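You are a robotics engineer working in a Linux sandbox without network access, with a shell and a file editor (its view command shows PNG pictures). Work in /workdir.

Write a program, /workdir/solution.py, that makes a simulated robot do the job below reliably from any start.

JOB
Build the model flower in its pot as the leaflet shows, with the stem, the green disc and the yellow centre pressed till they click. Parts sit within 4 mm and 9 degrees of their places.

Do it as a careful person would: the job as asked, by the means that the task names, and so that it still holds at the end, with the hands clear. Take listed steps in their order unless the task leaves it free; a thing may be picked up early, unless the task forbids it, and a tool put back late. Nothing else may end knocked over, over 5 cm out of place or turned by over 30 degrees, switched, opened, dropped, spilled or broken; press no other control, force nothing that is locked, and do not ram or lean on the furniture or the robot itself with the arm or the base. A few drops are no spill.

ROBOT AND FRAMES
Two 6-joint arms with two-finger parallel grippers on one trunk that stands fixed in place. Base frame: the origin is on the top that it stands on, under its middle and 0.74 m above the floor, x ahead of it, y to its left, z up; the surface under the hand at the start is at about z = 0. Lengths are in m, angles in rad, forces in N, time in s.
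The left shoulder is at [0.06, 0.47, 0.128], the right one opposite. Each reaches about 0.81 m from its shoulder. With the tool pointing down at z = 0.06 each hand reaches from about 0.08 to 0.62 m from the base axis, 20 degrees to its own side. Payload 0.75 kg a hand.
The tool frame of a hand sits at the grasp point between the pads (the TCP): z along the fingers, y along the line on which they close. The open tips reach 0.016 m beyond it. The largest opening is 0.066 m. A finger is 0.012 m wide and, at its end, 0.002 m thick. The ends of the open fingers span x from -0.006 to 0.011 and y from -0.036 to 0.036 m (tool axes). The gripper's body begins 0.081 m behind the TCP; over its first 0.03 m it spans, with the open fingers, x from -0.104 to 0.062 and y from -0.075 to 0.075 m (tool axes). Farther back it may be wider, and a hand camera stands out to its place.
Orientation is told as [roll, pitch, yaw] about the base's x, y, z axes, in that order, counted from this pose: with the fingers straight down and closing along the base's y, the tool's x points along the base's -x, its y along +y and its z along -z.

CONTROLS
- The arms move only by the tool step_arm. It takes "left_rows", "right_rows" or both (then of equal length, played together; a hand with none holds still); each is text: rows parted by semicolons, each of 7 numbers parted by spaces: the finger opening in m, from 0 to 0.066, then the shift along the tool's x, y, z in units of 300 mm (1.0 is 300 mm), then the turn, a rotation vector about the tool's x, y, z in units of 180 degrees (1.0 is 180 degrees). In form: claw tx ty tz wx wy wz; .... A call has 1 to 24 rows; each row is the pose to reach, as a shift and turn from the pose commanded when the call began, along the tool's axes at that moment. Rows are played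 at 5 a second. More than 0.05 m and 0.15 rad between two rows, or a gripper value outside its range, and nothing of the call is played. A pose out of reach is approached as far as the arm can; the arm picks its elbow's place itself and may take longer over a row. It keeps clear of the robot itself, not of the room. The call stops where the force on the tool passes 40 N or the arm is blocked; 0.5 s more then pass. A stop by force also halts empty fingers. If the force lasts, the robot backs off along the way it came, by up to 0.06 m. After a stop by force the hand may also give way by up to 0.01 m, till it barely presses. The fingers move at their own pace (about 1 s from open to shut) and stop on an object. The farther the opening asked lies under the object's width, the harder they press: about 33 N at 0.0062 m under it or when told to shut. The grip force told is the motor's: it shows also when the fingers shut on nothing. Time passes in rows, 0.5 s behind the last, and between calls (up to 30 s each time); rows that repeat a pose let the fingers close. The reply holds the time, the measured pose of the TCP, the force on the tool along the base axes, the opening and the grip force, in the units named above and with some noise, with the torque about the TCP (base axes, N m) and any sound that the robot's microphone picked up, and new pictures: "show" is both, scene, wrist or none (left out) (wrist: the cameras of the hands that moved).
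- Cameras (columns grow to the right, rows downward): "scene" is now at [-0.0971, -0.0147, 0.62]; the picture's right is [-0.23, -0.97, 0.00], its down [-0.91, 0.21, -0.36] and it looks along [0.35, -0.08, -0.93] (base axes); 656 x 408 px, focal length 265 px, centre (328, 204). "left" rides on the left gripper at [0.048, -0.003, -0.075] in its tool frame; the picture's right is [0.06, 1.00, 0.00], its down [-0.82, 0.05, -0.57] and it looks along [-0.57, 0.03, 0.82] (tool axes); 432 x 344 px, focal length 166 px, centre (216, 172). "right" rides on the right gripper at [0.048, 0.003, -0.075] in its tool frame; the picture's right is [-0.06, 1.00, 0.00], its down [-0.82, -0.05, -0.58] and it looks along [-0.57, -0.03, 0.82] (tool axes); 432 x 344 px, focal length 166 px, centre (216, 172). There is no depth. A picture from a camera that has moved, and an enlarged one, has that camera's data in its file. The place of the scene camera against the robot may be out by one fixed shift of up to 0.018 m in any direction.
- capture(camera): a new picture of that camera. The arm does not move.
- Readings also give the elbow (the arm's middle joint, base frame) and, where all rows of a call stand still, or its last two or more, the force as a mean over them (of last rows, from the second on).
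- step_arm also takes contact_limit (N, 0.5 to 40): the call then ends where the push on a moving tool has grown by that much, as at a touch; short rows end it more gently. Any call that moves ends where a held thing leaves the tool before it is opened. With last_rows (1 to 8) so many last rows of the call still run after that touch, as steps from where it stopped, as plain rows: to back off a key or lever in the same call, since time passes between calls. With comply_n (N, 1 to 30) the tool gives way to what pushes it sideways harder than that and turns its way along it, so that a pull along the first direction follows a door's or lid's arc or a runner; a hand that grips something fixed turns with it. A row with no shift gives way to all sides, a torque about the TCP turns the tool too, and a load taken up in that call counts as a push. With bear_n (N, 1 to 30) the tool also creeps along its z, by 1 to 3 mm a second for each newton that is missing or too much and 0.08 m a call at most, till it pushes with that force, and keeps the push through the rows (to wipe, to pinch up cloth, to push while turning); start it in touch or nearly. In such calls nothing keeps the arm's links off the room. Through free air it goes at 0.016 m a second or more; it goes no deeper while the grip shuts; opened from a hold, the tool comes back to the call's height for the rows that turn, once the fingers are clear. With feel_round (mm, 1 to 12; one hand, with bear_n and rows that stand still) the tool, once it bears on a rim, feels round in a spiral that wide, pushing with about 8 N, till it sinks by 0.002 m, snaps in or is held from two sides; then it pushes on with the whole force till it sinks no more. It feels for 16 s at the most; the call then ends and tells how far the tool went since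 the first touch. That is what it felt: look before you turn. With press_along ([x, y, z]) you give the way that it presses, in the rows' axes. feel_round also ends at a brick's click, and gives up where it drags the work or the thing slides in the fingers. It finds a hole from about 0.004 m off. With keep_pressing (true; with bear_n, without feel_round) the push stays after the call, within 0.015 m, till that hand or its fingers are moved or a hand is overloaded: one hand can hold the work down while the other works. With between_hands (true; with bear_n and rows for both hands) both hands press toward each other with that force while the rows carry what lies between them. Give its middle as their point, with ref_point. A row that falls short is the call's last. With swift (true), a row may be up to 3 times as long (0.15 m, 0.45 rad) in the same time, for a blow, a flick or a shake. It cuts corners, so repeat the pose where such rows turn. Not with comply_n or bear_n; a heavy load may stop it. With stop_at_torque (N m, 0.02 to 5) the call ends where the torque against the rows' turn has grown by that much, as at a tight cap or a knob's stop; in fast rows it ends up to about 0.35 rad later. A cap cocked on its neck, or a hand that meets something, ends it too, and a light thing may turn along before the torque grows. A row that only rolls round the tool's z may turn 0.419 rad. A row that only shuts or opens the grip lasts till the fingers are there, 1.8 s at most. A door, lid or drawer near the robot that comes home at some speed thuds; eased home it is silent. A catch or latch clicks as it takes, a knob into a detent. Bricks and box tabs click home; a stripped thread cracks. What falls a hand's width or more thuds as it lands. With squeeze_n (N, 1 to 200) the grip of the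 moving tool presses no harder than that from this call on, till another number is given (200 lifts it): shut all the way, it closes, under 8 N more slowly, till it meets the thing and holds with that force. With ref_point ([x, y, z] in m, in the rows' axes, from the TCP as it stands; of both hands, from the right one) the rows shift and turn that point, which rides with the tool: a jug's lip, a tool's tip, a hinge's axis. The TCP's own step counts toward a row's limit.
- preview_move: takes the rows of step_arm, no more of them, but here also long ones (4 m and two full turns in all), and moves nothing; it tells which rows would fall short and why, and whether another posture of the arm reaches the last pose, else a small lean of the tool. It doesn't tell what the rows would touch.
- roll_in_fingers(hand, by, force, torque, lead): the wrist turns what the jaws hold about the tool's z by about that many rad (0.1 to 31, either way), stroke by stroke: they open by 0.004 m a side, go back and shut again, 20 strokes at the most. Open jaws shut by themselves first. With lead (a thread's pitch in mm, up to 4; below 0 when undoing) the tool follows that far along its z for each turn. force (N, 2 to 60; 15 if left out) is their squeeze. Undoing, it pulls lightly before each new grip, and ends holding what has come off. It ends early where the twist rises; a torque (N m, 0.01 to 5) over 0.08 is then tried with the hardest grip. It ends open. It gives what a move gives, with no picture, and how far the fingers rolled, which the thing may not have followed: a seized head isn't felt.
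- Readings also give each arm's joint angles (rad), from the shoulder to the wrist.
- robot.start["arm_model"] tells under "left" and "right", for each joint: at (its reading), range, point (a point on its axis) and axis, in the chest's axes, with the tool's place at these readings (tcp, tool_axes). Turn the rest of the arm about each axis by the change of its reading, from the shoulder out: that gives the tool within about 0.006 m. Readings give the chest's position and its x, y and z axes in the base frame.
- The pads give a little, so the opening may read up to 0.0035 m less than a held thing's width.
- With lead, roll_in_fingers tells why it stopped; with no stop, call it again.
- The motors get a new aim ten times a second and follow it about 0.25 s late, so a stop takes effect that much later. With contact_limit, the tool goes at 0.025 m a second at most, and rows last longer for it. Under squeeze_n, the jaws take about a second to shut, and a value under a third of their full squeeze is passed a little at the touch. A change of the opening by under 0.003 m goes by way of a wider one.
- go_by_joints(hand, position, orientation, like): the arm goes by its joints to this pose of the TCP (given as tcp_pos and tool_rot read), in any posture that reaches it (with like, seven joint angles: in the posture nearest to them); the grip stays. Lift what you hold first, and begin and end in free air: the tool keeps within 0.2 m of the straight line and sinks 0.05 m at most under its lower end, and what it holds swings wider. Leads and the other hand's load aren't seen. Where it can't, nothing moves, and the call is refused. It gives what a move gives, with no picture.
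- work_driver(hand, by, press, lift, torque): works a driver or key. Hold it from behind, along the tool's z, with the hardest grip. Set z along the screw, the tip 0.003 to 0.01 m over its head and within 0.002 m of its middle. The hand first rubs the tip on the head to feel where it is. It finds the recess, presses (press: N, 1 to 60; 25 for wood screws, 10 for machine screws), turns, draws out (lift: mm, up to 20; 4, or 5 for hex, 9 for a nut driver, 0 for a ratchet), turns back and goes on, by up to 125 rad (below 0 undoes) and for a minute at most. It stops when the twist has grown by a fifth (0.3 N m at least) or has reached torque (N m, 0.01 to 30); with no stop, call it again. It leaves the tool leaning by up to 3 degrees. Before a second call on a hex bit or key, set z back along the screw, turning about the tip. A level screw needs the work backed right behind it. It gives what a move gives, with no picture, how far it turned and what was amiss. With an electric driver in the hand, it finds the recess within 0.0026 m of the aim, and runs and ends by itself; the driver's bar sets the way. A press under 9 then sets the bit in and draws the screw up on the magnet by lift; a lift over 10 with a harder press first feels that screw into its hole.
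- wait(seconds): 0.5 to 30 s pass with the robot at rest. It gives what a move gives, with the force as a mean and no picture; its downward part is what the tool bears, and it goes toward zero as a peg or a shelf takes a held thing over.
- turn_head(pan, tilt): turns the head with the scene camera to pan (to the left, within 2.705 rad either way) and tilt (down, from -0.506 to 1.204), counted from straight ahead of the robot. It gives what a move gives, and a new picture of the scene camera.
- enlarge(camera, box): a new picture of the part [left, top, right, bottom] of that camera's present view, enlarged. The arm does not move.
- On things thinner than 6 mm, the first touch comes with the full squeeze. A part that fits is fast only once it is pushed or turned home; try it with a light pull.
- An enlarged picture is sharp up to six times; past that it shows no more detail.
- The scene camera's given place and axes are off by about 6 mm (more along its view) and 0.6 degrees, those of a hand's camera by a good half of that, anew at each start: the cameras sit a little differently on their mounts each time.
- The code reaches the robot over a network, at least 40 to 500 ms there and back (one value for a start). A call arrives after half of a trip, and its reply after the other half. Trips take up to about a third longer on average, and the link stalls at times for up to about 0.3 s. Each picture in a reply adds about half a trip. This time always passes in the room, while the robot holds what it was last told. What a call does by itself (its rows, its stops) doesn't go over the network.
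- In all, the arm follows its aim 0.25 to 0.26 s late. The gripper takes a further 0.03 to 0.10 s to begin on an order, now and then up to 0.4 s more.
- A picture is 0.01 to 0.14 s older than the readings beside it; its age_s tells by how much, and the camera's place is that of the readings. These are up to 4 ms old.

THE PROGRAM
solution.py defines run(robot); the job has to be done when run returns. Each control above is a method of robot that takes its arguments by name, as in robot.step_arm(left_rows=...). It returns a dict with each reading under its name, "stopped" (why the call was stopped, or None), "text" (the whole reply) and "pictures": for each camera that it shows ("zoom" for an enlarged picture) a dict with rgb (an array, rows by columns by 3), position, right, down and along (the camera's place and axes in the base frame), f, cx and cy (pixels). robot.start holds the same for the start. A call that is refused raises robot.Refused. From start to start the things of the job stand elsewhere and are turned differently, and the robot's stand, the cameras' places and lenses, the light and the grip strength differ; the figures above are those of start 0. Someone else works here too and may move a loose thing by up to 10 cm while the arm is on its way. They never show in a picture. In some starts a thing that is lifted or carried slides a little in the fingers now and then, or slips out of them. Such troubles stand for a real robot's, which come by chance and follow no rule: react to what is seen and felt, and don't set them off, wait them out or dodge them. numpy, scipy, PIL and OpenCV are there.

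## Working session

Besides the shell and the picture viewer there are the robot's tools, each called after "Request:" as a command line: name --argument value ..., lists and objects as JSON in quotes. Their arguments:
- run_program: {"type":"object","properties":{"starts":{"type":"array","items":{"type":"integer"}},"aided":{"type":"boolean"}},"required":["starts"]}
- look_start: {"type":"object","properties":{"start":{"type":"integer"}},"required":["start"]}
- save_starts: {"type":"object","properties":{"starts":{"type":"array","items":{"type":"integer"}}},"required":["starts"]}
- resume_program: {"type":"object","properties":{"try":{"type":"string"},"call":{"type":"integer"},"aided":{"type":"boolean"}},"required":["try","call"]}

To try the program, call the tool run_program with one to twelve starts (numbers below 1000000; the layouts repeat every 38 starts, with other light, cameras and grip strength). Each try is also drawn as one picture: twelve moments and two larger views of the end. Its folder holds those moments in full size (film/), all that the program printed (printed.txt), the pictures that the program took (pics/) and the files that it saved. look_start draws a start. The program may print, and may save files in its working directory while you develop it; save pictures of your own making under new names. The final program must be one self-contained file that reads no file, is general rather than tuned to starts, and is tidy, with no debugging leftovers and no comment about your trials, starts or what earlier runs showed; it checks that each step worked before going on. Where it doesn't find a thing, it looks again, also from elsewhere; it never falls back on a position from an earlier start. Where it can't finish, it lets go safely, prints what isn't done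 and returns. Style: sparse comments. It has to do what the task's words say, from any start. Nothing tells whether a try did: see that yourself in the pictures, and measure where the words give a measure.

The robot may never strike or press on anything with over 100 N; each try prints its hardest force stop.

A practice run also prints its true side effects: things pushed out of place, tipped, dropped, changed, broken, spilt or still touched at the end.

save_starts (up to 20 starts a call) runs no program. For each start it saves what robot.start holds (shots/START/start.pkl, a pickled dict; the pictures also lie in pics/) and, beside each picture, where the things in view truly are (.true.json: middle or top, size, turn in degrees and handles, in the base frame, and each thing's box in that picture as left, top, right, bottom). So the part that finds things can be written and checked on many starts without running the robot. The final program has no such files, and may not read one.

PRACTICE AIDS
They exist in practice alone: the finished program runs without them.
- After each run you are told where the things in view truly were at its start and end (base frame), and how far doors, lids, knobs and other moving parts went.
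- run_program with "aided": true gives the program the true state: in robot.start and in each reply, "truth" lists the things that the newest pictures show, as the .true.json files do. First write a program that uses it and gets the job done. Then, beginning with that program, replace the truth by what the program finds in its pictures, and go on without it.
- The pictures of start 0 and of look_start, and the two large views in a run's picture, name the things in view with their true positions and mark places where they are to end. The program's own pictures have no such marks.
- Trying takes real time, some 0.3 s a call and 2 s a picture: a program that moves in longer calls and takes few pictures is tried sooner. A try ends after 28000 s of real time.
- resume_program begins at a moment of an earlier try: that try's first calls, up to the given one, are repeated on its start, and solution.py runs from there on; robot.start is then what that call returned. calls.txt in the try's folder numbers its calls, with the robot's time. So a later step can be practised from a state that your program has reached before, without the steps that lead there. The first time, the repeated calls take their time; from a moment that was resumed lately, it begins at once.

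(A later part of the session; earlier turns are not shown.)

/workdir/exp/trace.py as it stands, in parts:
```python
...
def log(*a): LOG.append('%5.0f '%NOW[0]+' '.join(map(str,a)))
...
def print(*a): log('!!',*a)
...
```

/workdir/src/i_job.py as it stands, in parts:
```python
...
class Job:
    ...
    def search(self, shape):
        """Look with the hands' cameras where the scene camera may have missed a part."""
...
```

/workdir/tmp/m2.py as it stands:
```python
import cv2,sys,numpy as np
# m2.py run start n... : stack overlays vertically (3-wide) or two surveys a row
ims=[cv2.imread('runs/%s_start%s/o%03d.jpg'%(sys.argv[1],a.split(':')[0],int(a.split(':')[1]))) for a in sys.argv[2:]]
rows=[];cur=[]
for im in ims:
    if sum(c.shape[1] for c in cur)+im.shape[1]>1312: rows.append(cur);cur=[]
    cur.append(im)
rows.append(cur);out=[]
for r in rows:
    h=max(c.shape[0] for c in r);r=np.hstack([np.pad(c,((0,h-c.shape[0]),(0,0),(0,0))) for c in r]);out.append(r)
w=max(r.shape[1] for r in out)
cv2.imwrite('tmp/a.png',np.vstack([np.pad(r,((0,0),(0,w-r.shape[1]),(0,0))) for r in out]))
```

```bash
cd /workdir && cp -r src src_044 && python3 tools/sb.py 044; grep -c "no click was heard" runs/04[0124]_start*/log.txt | grep -v ":0"; for f in runs/04[124]_start*/log.txt; do echo -n "$(grep -o 'snap' $f | wc -l)/$(grep -o 'pop' $f | wc -l)/$(grep -o 'thud' $f | wc -l) "; done; echo; cat src/a_kin.py
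```

```text
3121 real 1138 cpu 111 enter 14 peck 14 press 1 97 stem sticks. | 1231 The flower is built.
3122 real 1062 cpu 121 enter 13 peck 13 press 0 1125 The flower is built.
3123 real 1023 cpu 111 enter 13 peck 13 press 0 1129 The flower is built.
3127 real 1365 cpu 135 enter 13 peck 15 press 1 143 left hand missed leaf. | 189 left arm stopped in row 8 (left hand): held thin | 1530 The flower is built.
3134 real 1095 cpu 114 enter 13 peck 13 press 2 1192 The flower is built.
3135 real 1043 cpu 124 enter 13 peck 14 press 0 1097 The flower is built.
3143 real 1201 cpu 140 enter 14 peck 14 press 1 212 left arm stopped in row 8 (left hand): held thin | 438 left arm cannot reach. | 1153 centre is not where it was. | 1223 The flower is built.
3145 real 1112 cpu 126 enter 13 peck 15 press 1 1140 The flower is built.
3146 real 1099 cpu 114 enter 13 peck 16 press 0 1093 The flower is built.
3150 real 1280 cpu 127 enter 13 peck 13 press 1 253 right arm stopped in row 9 (right hand): held th | 1479 The flower is built.
3151 real 1201 cpu 113 enter 13 peck 13 press 0 1371 The flower is built.
3152 real 1054 cpu 116 enter 14 peck 15 press 0 82 stem sticks. | 1088 The flower is built.
3/0/0 3/0/0 3/0/0 3/0/0 3/0/0 3/0/0 3/0/0 3/0/0 3/0/0 3/0/0 3/0/0 4/1/0 3/0/0 3/0/0 3/0/0 3/0/0 3/0/0 3/0/0 3/0/0 3/0/0 3/0/0 3/0/0 3/0/0 3/0/0 3/0/0 4/1/0 3/0/0 3/0/0 3/0/0 3/0/0 3/0/0 3/0/0 3/0/0 3/0/0 
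"""Builds the model flower: stem, leaves, disc, petals and centre, each steered in by camera."""
import collections
import contextlib
import dataclasses
import functools
import heapq
import itertools

import cv2
import numpy as np
from scipy.optimize import linear_sum_assignment
from scipy.spatial import ConvexHull
from scipy.spatial.transform import Rotation

MM, DEG = 1e-3, np.pi / 180
EX, EY, EZ = np.eye(3)
HANDS = ('left', 'right')
SIDE = {'left': 1, 'right': -1}
OTHER = {'left': 'right', 'right': 'left'}
NEAR, FAR, WIDE, CELL = -0.14, 0.82, 0.62, 0.004
GRID = np.mgrid[FAR:NEAR:-CELL, WIDE:-WIDE:-CELL]


# ---------------------------------------------------------------- poses

def norm(v):
    return float(np.linalg.norm(v))


def unit(v):
    v = np.asarray(v, float)
    return v / (np.linalg.norm(v, axis=-1, keepdims=True) + 1e-12)


def rot(v):
    return cv2.Rodrigues(np.asarray(v, float))[0]


def rotvec(R):
    return Rotation.from_matrix(R[:3, :3]).as_rotvec()


def pose(R=None, p=None):
    T = np.eye(4)
    if R is not None:
        T[:3, :3] = R
    if p is not None:
        T[:3, 3] = p
    return T


def shift(x=0.0, y=0.0, z=0.0):
    return pose(p=(x, y, z))


def turn(axis, angle):
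    return pose(rot(np.asarray(axis) * angle))


def inv(T):
    return pose(T[:3, :3].T, -T[:3, :3].T @ T[:3, 3])


def apply(T, P):
    return np.asarray(P) @ T[:3, :3].T + T[:3, 3]


def blend(A, B, s):
    R = A[:3, :3] @ rot(s * rotvec(A[:3, :3].T @ B[:3, :3]))
    return pose(R, A[:3, 3] + s * (B[:3, 3] - A[:3, 3]))


def gap(A, B):
    return norm(A[:3, 3] - B[:3, 3]), norm(rotvec(A[:3, :3].T @ B[:3, :3]))


def tilt_of(T):
    return float(np.arccos(np.clip(T[2, 2], -1, 1)))


def yaw_of(T):
    return float(np.arctan2(T[1, 0], T[0, 0]))


def upright(p, yaw):
    return pose(rot(EZ * yaw), p)


# ---------------------------------------------------------------- arm kinematics

UPPER, CRANK, FORE, WRIST = 0.3, 0.0595, 0.3, 0.1998
Q_LOW = np.array([-3.054, -1.815, 0.035, -3.054, 0.15, -3.054])
Q_HIGH = np.array([3.054, 1.221, 3.106, 3.054, 2.199, 3.054])


def shoulder(hand):
    return np.array([0.06, 0.47 * SIDE[hand], 0.128])


def chain(hand, q):
    """Tool pose and wrist for six joint angles."""
    R = rot(EZ * q[0]) @ rot(EY * q[1])
    elbow = shoulder(hand) + R @ [CRANK, 0, UPPER]
    R = R @ rot(EY * q[2])
    wrist = elbow + R[:, 2] * FORE
    R = R @ rot(EZ * q[3]) @ rot(EY * q[4]) @ rot(EZ * q[5])
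    return pose(R, wrist + R[:, 2] * WRIST), wrist


def fk(hand, q):
    return chain(hand, q)[0]


def ik(hand, T, margin=0.03):
    """Elbow-up joint angles for a tool pose, or None."""
    w = T[:3, 3] - T[:3, 2] * WRIST - shoulder(hand)
    r, upper = np.hypot(w[0], w[1]), np.hypot(UPPER, CRANK)
    c = (w @ w - upper ** 2 - FORE ** 2) / (2 * upper * FORE)
    if abs(c) > 1 - margin or r < 0.05:
        return None
    bend, crank = np.arccos(c), np.arctan2(CRANK, UPPER)
    q0 = np.arctan2(w[1], w[0])
    q1 = np.arctan2(r, w[2]) - np.arctan2(FORE * np.sin(bend), upper + FORE * c) - crank
    q2 = bend + crank
    M = (rot(EZ * q0) @ rot(EY * (q1 + q2))).T @ T[:3, :3]
    q3, q4 = np.arctan2(M[1, 2], M[0, 2]), np.arccos(np.clip(M[2, 2], -1, 1))
    q5 = np.arctan2(M[2, 1], -M[2, 0])
    q = np.array([q0, q1, q2, q3, q4, q5])
    return q if np.all(q > Q_LOW + margin) and np.all(q < Q_HIGH - margin) else None


DOWN = np.diag([-1.0, 1.0, -1.0])


def read_pose(reply, hand):
    R = Rotation.from_euler('xyz', reply[hand + '_tool_rot']).as_matrix() @ DOWN
    return pose(R, reply[hand + '_tcp_pos'])


def jacobian(hand, q):
    T = fk(hand, q)
    moved = [fk(hand, q + d) for d in np.eye(6) * 1e-5]
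    return np.array([np.r_[U[:3, 3] - T[:3, 3], rotvec(U[:3, :3] @ T[:3, :3].T)] for U in moved]).T / 1e-5


def read_joints(reply, hand):
    """Joint angles, sharpened by the finer reading of the tool's pose."""
    s = -SIDE[hand]
    q = np.array(reply[hand + '_joint angles'])[[0, 1, 3, 4, 5, 6]] * [s, 1, 1, s, 1, s]
    T, U = fk(hand, q), read_pose(reply, hand)
    weight = np.array([5, 5, 5, 0.5, 0.5, 0.5])
    J = jacobian(hand, q) * weight[:, None]
    error = np.r_[U[:3, 3] - T[:3, 3], rotvec(U[:3, :3] @ T[:3, :3].T)] * weight
    return q + np.linalg.solve(J.T @ J + np.eye(6), J.T @ error)
```

```bash
cd /workdir && for x in "3121 0 150" "3152 0 140" "3127 90 260" "3143 90 480" "3150 180 300"; do echo "== $x"; python3 tools/lg.py 044 $x | cut -c1-640; done
```

```text
== 3121 0 150

18 #1 b0 l13 pot(310,39;87) pin#2 stem(384,208,24;0,0,-87).91 <pick l:middle/16:45- ins l:middle/16:45-> aim#5(-0.1,-0.9,-0.3).91 g14.1 <ins l:middle/16:45-> w#7(-1.7,1.5,39.2)? w#8(-1.4,0.4,11.9)? w#9(0.8,1.1,19.5)? w#10(1.1,-0.7,17.0)? pe5(-1.2,-0.1,14.7) w#11(-1.5,-0.4,12.1)? pe9(-1.4,-3.6,11.8) w#12(-1.8,-1.2,11.8)? !! the stem sticks. 
113 #13 b0 l12 pot(310,39;87) <ins l:middle/16:46-> w#15(-2.7,-1.9,38.4)? w#16(-0.5,0.4,14.0)? pe5(0.3,0,8.3) w#17(0.2,-0.2,8.2)? heard: snap pe9(0,-0.3,-4.0)
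== 3152 0 140

18 #1 b0 l13 pot(299,20;53) pin#2 stem(390,215,23;-0,-0,-93).92 <pick l:middle/16:45- ins l:middle/16:45-> aim#6(-0.1,-0.3,0.5).88 g14.3 <ins l:middle/16:45-> w#8(-3.7,-1.9,38.0) w#9(-0.3,0.7,17.0)? pe5(-1.1,0.7,14.6) w#10(-1.4,0.6,12.2) pe9(0,-3.9,11.8) w#11(-1.7,-0.8,12.1) !! the stem sticks. 
97 #12 b0 l12 pot(299,20;53) <ins l:middle/16:48-> w#14(-0.9,0.1,39.6) w#15(0.8,2.2,16.5) w#16(0.8,-1.2,13.0)? w#17(-0.2,0,20.1)? pe5(0.3,0.5,8.8) w#18(0.4,0.3,5.7) heard: snap pe9(-0.1,0.9,-3.8)
== 3127 90 260
pe5(-1.1,0.2,9.2) w#11(-0.2,-0.3,9.6) heard: snap pe9(0.8,-0.3,0) 
112 #12 b1 l12 pot(341,-33;6) pin#13 leaf(198,310,12;50,33,-61).87 <pick l:r10:-15+ rest r:b34:-8- ins r:b34:-8-> aim#17(-0.5,-0.4,0.6).90 g25.4 !! the left hand missed the leaf. 
150 #18 b1 l12 pot(341,-33;6) pin#19 leaf(199,311,13;51,34,-61).86 <pick l:r10:-15+ rest r:b34:-8- ins r:b34:-8-> aim#22(-0.2,0.1,-0.5).90 g11.1 <rest r:b34:-8- ins r:b34:-8-> stopped in row 8 (left hand): the held thing left the tool; the commanded pose is now t !! the left arm stopped in row 8 (left hand): the held thing left the tool; the commanded pose is now the meas 
194 #24 b1 l12 pot(341,-33;6) pin#25 leaf(337,-489,14;1,50,-23).82 <pick r:r10:-45+ pass l:b4:52- ins l:b4:52-> aim#28(-0.8,0.5,0.7).87 g11.3 <pass l:b4:52- ins l:b4:52-> aim#35(0.8,0.4,1.2).76 g3.0
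== 3143 90 480

95 #11 b1 l12 pot(312,-63;98) pin#12 leaf(456,-384,14;-0,50,-93).87 <pick r:b34:-8- ins r:b34:-8-> aim#17(-0.8,-1.6,-3.4).87 g32.9 <ins r:b34:-8-> w#19(2.0,-1.3,42.0) w#20(-0.1,0.4,18.0) pe5(2.8,0.7,12.4) w#21(0,-0.3,14.3) pe5(0.7,-1.1,8.4) w#22(0.5,-0.8,8.5) pe2(1.6,-0.4,-0.1) w#23(0,-0.9,0.8) sits#24(0.7,-0.4,1.4;-1,3,-0)T 
177 #25 b2 l11 pot(313,-63;98) pin#26 leaf(462,234,19;-0,53,-19).87 <pick l:r10:-60+ rest l:b34:7- ins l:b34:7-> aim#30(0.5,-0.2,0.1).86 g9.4 load#31(3,0,-0;1,0,-0).84 <rest l:b34:7- ins l:b34:7-> stopped in row 8 (left hand): the held thing left the tool; the commanded pose is now t !! the left arm stopped in row 8 (left hand): the held thing left the tool; the commanded pose is now the meas 
216 #32 b2 l11 pot(313,-63;98) pin#33 leaf(427,256,19;-15,52,-30).82 <pick l:r10:-60+ rest r:b34:-8+ ins r:b34:-8+> aim#36(0.8,0.1,0.5).82 g11.1 <rest r:b34:-8+ ins r:b34:-8+> load#38(7,-1,-2;-1,-0,1).91 
254 #39 b2 l11 pot(313,-63;98) pin#40 leaf(69,257,14;0,49,-66).93 <pick r:b34:-8- ins r:b34:-8-> aim#44(0,0,0.5).80 g32.9 <ins r:b34:-8-> w#46(3.3,-0.2,38.6) w#47(0.2,-0.4,18.3) pe5(-0.3,0.7,7.2) w#48(0.1,0.3,7.3) pe2(3.1,0.1,-0.6) w#49(-1.6,-0.3,0.3) sits#50(-0.5,-0.4,0.8;0,4,0)T 
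329 #51 b3 l10 pot(312,-63;98) pin#52 disc(258,-443,29;0,0,-137).94 <pick r:peg/9:10- ins r:peg/9:10-> aim#55(-0.8,0.5,0.7).90 g7.9 #57 socket 0.93 <ins r:peg/9:10-> w#58(0.3,-3.3,34.8) w#59(0.1,0,14.3) pe5(0.2,-0.7,2.2) w#60(0.1,-0.4,2.5) heard: snap pe9(-0.1,0.1,-0.1) 
399 #61 b4 l9 pot(313,-64;98) pin#62 petal(322,14,10;-0,10,89).93 <pick l:r9:36- ins l:r9:36-> aim#65(-0.1,0.5,-0.9).79 g8.8 <ins l:r9:33-> w#67(-4.2,-1.0,33.2) !! the left arm cannot reach. 
452 #68 b4 l8 pot(313,-64;98) load#69(-8,0,3;0,31,0).91 <rest r:r9:-20+ ins r:r9:-20+> load#70(-8,-1,3;1,32,1).88 
475 #71 b4 l9 pot(313,-64;98)
== 3150 180 300
pe5(1.6,0.5,6.4) w#19(0.8,0.2,6.4) pe2(0.7,0.1,1.6) w#20(0.2,0.1,2.0) sits#21(1.1,0.2,0.8;0,3,0)T 
211 #22 b2 l11 pot(315,-51;88) pin#23 leaf(103,-134,13;-1,50,-98).89 <pick r:r10:-90- rest r:b34:7- ins r:b34:7-> aim#26(-0.4,0.2,-0.4).92 g9.7 stopped in row 9 (right hand): the held thing left the tool; the commanded pose is now  !! the right arm stopped in row 9 (right hand): the held thing left the tool; the commanded pose is now the me 
261 #27 b2 l11 pot(315,-51;88) pin#28 leaf(104,-131,13;-0,50,-98).80 <pick r:b34:-83- rest r:b34:-8- ins r:b34:-8-> aim#31(-0.4,-0.5,0.1).92 g32.6 <rest r:b34:-8- ins r:b34:-8->
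```

```bash
cd /workdir && rm -f tmp/a.png; python3 tmp/m2.py 044 3143:30 3143:31 3143:36 3143:38 3127:22 3127:23 3150:26 3127:28 3121:11
```

```text
(no output)
```

View /workdir/tmp/a.png

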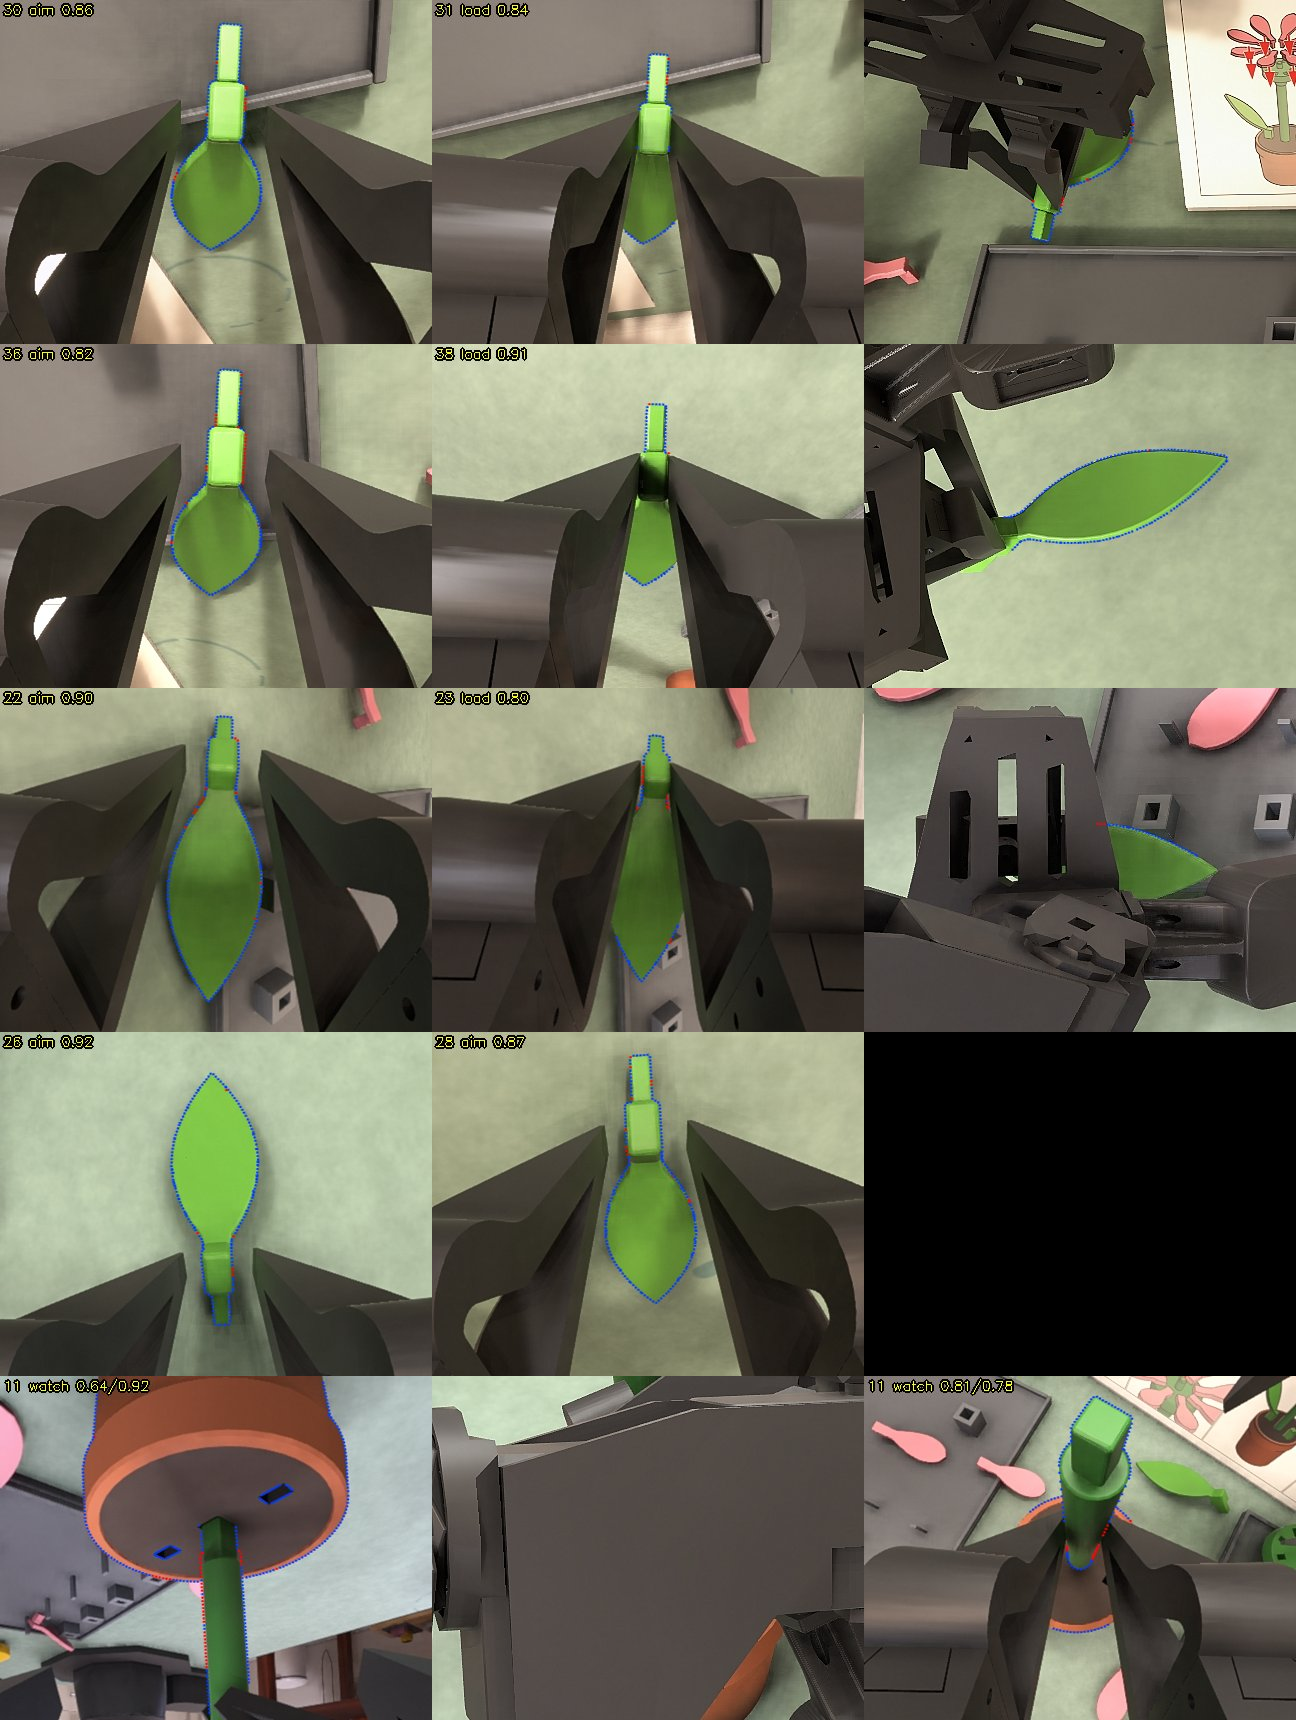

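```bash
cd /workdir && cat > tmp/u6.py <<'E'
import glob,re,collections,numpy as np,sys
R=[]
for f in sorted(sum((glob.glob('runs/%s_start*/log.txt'%g) for g in sys.argv[1:]),[])):
    cur=None;L=open(f).readlines();k=0
    for i,l in enumerate(L):
        m=re.match(r'\s*(\d+) take (\w+) (\S+)',l)
        if m: cur=m;miss=[0,0,0]
        m=re.search(r'aim [\d./]+ \[([-\d. ]+)\]',l)
        if m: miss=[float(x) for x in m[1].split()]
        m=re.match(r'\s*(\d+)\s+gripped ([\d.]+)',l)
        if m and cur:
            out='ok';loads=[];k+=1
            for s in L[i+1:]:
                g=re.search(r' load .*?\[([-\d. ]+)\] \[([-\d. ]+)\] op ([\d.]+)',s)
                if g: v=[float(x) for x in g[1].split()];loads.append('%.0f,%.0f/%s'%(v[0],v[2],g[3]))
                if 'Setback' in s:
                    out='LEFT'+''.join(re.findall(r'row (\d+)',s))+' dt%d'%(int(s.split()[0])-int(m[1])) if 'held thing' in s or 'slipped' in s else 'other';break
                if 'survey' in s or ' take ' in s: break
            R.append((cur[2],cur[3][2:],f[5:8],f.split('start')[1].split('/')[0],'n%d'%k,m[2],miss,loads,out))
D=collections.defaultdict(list)
for r in R:
    if r[0]=='leaf' and r[1].startswith('root/10') and r[-1]!='other': D[r[1]].append(r[5]+('!' if 'LEFT' in r[-1] else '')+('(%s)'%r[7][-1].split('/')[0] if r[7] else ''))
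for k in sorted(D): print(k,' '.join(D[k]))
for r in R:
    if 'LEFT' in r[-1]: print(*r)
E
python3 tmp/u6.py '02[5-9]' '03?' '04?'
```

```text
root/10:-105+ 8.9(-0,-1)
root/10:-15+ 11.0(0,1) 11.1(0,1) 10.5(0,0) 11.5(-0,-0) 10.5(0,-0) 11.8(-1,1) 11.7(-0,0) 11.8(-0,-0) 10.4(0,-1) 11.8(-1,1) 11.1!(0,-1)
root/10:-30+ 9.0(2,-1) 9.3(0,0) 9.4(0,0) 10.0(-0,1)
root/10:-30- 8.8(0,-0) 9.0(-0,0) 8.7(0,-1) 9.0(-4,-2)
root/10:-45+ 9.3(2,-0) 9.7(1,1) 10.5(0,0) 8.9(2,0) 10.3(0,-2) 10.2(0,0) 9.1(2,0) 9.0(3,-0) 10.4(-0,1) 8.9(2,-2) 10.2(0,1) 9.5(1,-0) 10.0(1,1) 10.4(4,0) 11.5(-1,1) 10.4(-0,1) 9.8(1,-0) 10.8(-0,1) 10.9(-1,-0) 10.3(0,-0) 9.1(2,-2) 9.1(3,0) 10.4(-0,0) 10.9(1,-1) 10.7(0,0) 9.4(2,-2) 10.8(-0,-2) 10.0(0,-1) 9.9(1,1) 10.5(-0,-1) 9.8(1,0) 11.9(-1,1) 10.2!(1,-0) 11.3(-0,0) 10.7(4,-0)
root/10:-45- 9.4(1,-1) 9.0(-1,0) 9.3(-1,1) 9.6(0,-0) 9.7(1,-2) 9.4(-1,-1) 9.2(0,1) 9.1(-2,-2) 9.5(0,1) 8.7(-1,1) 8.8(-1,-1) 9.1(0,-1) 10.0(0,0) 9.8(1,-0)
root/10:-60+ 11.0(2,-2) 8.9(4,0) 8.6(7,-1) 8.8(6,-0) 8.6(5,-0) 11.7(5,-2) 9.1(4,-1) 10.8(3,-2) 9.4!(3,-0) 11.1(7,-2)
root/10:-60- 8.8(-6,-1) 9.2(-4,1) 10.3(-0,-2) 9.6(-2,-1) 9.6(-2,0) 9.4!(0,0) 9.8(0,-0) 8.9(-4,-1) 8.9(-4,0) 8.8(-6,-2) 9.3(-1,-2) 9.0(-3,-1) 9.8(1,-3) 8.8(-4,-0) 9.1(-3,0) 10.0(-0,-1)
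root/10:-75+ 9.3(0,-1)
root/10:-75- 9.3(-1,3) 8.9(-1,1) 8.8(-0,-0) 9.2(0,-2) 9.0(-2,0) 9.4(1,0) 9.6(1,-1) 8.9(-1,1) 10.1(1,1)
root/10:-90- 9.1(-0,-1) 9.2(-1,1) 9.4(-0,-0) 9.7!
leaf blade/34:-8- 025 1 n4 32.5 [-4.6, -1.0, -3.1] ['-4,-3/32.5'] LEFT4 dt6
petal root/9:-50+ 027 10 n19 9.2 [0.9, -0.4, 0.1] [] LEFT9 dt4
disc peg/9:10- 027 12 n5 7.8 [-0.5, -0.3, -0.2] ['-0,-0/7.8'] LEFT1 dt18
petal root/11:36+ 027 3 n14 3.7 [-0.1, -1.6, -5.0] [] LEFT4 dt3
petal blade/23:139- 028 63 n15 24.3 [1.6, 1.0, -0.6] [] LEFT3 dt3
petal blade/23:139+ 028 63 n16 25.2 [-1.8, -1.2, -0.2] [] LEFT4 dt2
leaf blade/34:-8- 029 69 n2 32.9 [-0.1, 0.7, 0.1] [] LEFT8 dt4
petal root/9:-40+ 029 69 n12 8.5 [-0.9, -0.1, 0.5] ['-1,-0/8.5'] LEFT8 dt6
petal root/9:-10- 029 70 n9 8.8 [0.5, -0.3, 0.1] [] LEFT9 dt4
petal root/11:45- 029 70 n16 2.8 [-1.3, 1.3, -0.1] [] LEFT4 dt3
petal root/9:-0+ 029 73 n13 9.7 [-1.1, -0.1, 0.1] ['-1,-0/0.1'] LEFT dt3
leaf root/10:-60- 037 2033 n2 9.4 [0.1, -0.8, 0.4] ['0,0/0.2'] LEFT dt2
petal root/9:-10+ 037 2045 n10 9.3 [-0.1, -0.5, 0.3] ['-1,-0/9.3'] LEFT9 dt6
petal root/11:-40+ 038 1001 n14 0.0 [-1.9, 1.0, -3.4] [] LEFT1 dt0
disc peg/9:25- 038 2057 n5 7.5 [-0.2, -0.1, -0.5] ['-0,-0/7.5'] LEFT13 dt8
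petal root/9:-0- 039 2032 n10 9.0 [0.4, 0.2, 0.8] ['0,1/9.0'] LEFT8 dt7
petal blade/23:139- 039 3011 n14 25.5 [0.1, -1.1, 0.3] ['0,-1/25.5'] LEFT9 dt11
leaf blade/34:-8+ 042 3105 n2 37.0 [-0.4, 0.2, -0.8] ['-1,-1/36.7', '-1,-1/0.0'] LEFT dt23
petal root/9:-50+ 042 3109 n13 8.5 [0.4, -0.1, 0.6] [] LEFT9 dt3
leaf root/10:-45+ 043 3086 n3 10.2 [0.2, -0.0, 0.2] ['1,-0/9.7'] LEFT8 dt7
leaf blade/34:-8- 043 3105 n4 32.7 [0.2, -1.6, -3.9] ['0,-4/32.7'] LEFT8 dt7
leaf root/10:-15+ 044 3127 n3 11.1 [-0.2, 0.1, -0.5] ['0,-1/11.0'] LEFT8 dt8
leaf root/10:-60+ 044 3143 n3 9.4 [0.5, -0.2, 0.1] ['3,-0/9.4'] LEFT8 dt7
leaf root/10:-90- 044 3150 n3 9.7 [-0.4, 0.2, -0.4] [] LEFT9 dt4
```

```bash
cd /workdir && cat src/*.py > solution.py && python3 - <<'E'
import ast,re,collections
s=open('solution.py').read();t=ast.parse(s)
words=collections.Counter(re.findall(r'[A-Za-z_]\w*',s))
names=set()
for n in ast.walk(t):
    if isinstance(n,(ast.FunctionDef,ast.ClassDef)): names.add(n.name)
    if isinstance(n,ast.Name) and isinstance(n.ctx,ast.Store): names.add(n.id)
    if isinstance(n,ast.Attribute) and isinstance(n.ctx,ast.Store): names.add(n.attr)
    if isinstance(n,ast.arg): names.add(n.arg)
    if isinstance(n,ast.alias): names.add((n.asname or n.name))
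print('used once:',[n for n in names if words[n]<2])
for f in ast.walk(t):
    if isinstance(f,ast.FunctionDef):
        used={n.id for n in ast.walk(f) if isinstance(n,ast.Name) and isinstance(n.ctx,ast.Load)}
        st={n.id for n in ast.walk(f) if isinstance(n,ast.Name) and isinstance(n.ctx,ast.Store)}|{a.arg for a in f.args.args}
        u=st-used-{'_','self'}
        if u: print(f.name,u)
E
grep -nE "truth|open\(|pickle|imwrite|sleep|TODO" solution.py; awk 'length>120' solution.py; wc -l solution.py; grep -nE "^\s*#" solution.py | grep -v -- "------" | cut -c1-170; md5sum solution.py
```

```text
used once: ['run']
2209 solution.py
260:# What each part goes into, and its places there.
266:# How far above its place a part begins to enter.
269:# The ways a part can lie, as (roll, pitch); the usual one comes first.
304:# The arms refuse to come closer to the robot itself than this.
636:                    # All edges of a set may be off by one common fraction of a pixel.
1110:        # Proud parts are those built ones that are not known to be right down in their seats.
1422:# Where each part is pressed.
1517:            # The hidden socket may lie an eighth of a turn further round.
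1651:# Height of the mouth above the seat, and the elevation from which the other hand watches it.
1917:        # An odd width means a twisted part, or a board's rim caught with it; that is borne only as a last resort.
2107:        # What lies by the pot is harder to get at once the flower spreads over it.
13b6ed6b55229d4ebafc73ab3117893b  solution.py
```

```bash
cd /workdir && md5sum solution.py && cat src/*.py | md5sum && wc -l solution.py && ls && python3 -c "import ast;ast.parse(open('solution.py').read())" && grep -n "open(\|truth\|import " solution.py | head -30
```

```text
13b6ed6b55229d4ebafc73ab3117893b  solution.py
13b6ed6b55229d4ebafc73ab3117893b  -
2209 solution.py
exp
mk.sh
pics
runs
shots
solution.py
src
src_023
src_025
src_026
src_027
src_029
src_031
src_037
src_038
src_040
src_041
src_042
src_044
start0
tmp
tools
2:import collections
3:import contextlib
4:import dataclasses
5:import functools
6:import heapq
7:import itertools
9:import cv2
10:import numpy as np
11:from scipy.optimize import linear_sum_assignment
12:from scipy.spatial import ConvexHull
13:from scipy.spatial.transform import Rotation
```

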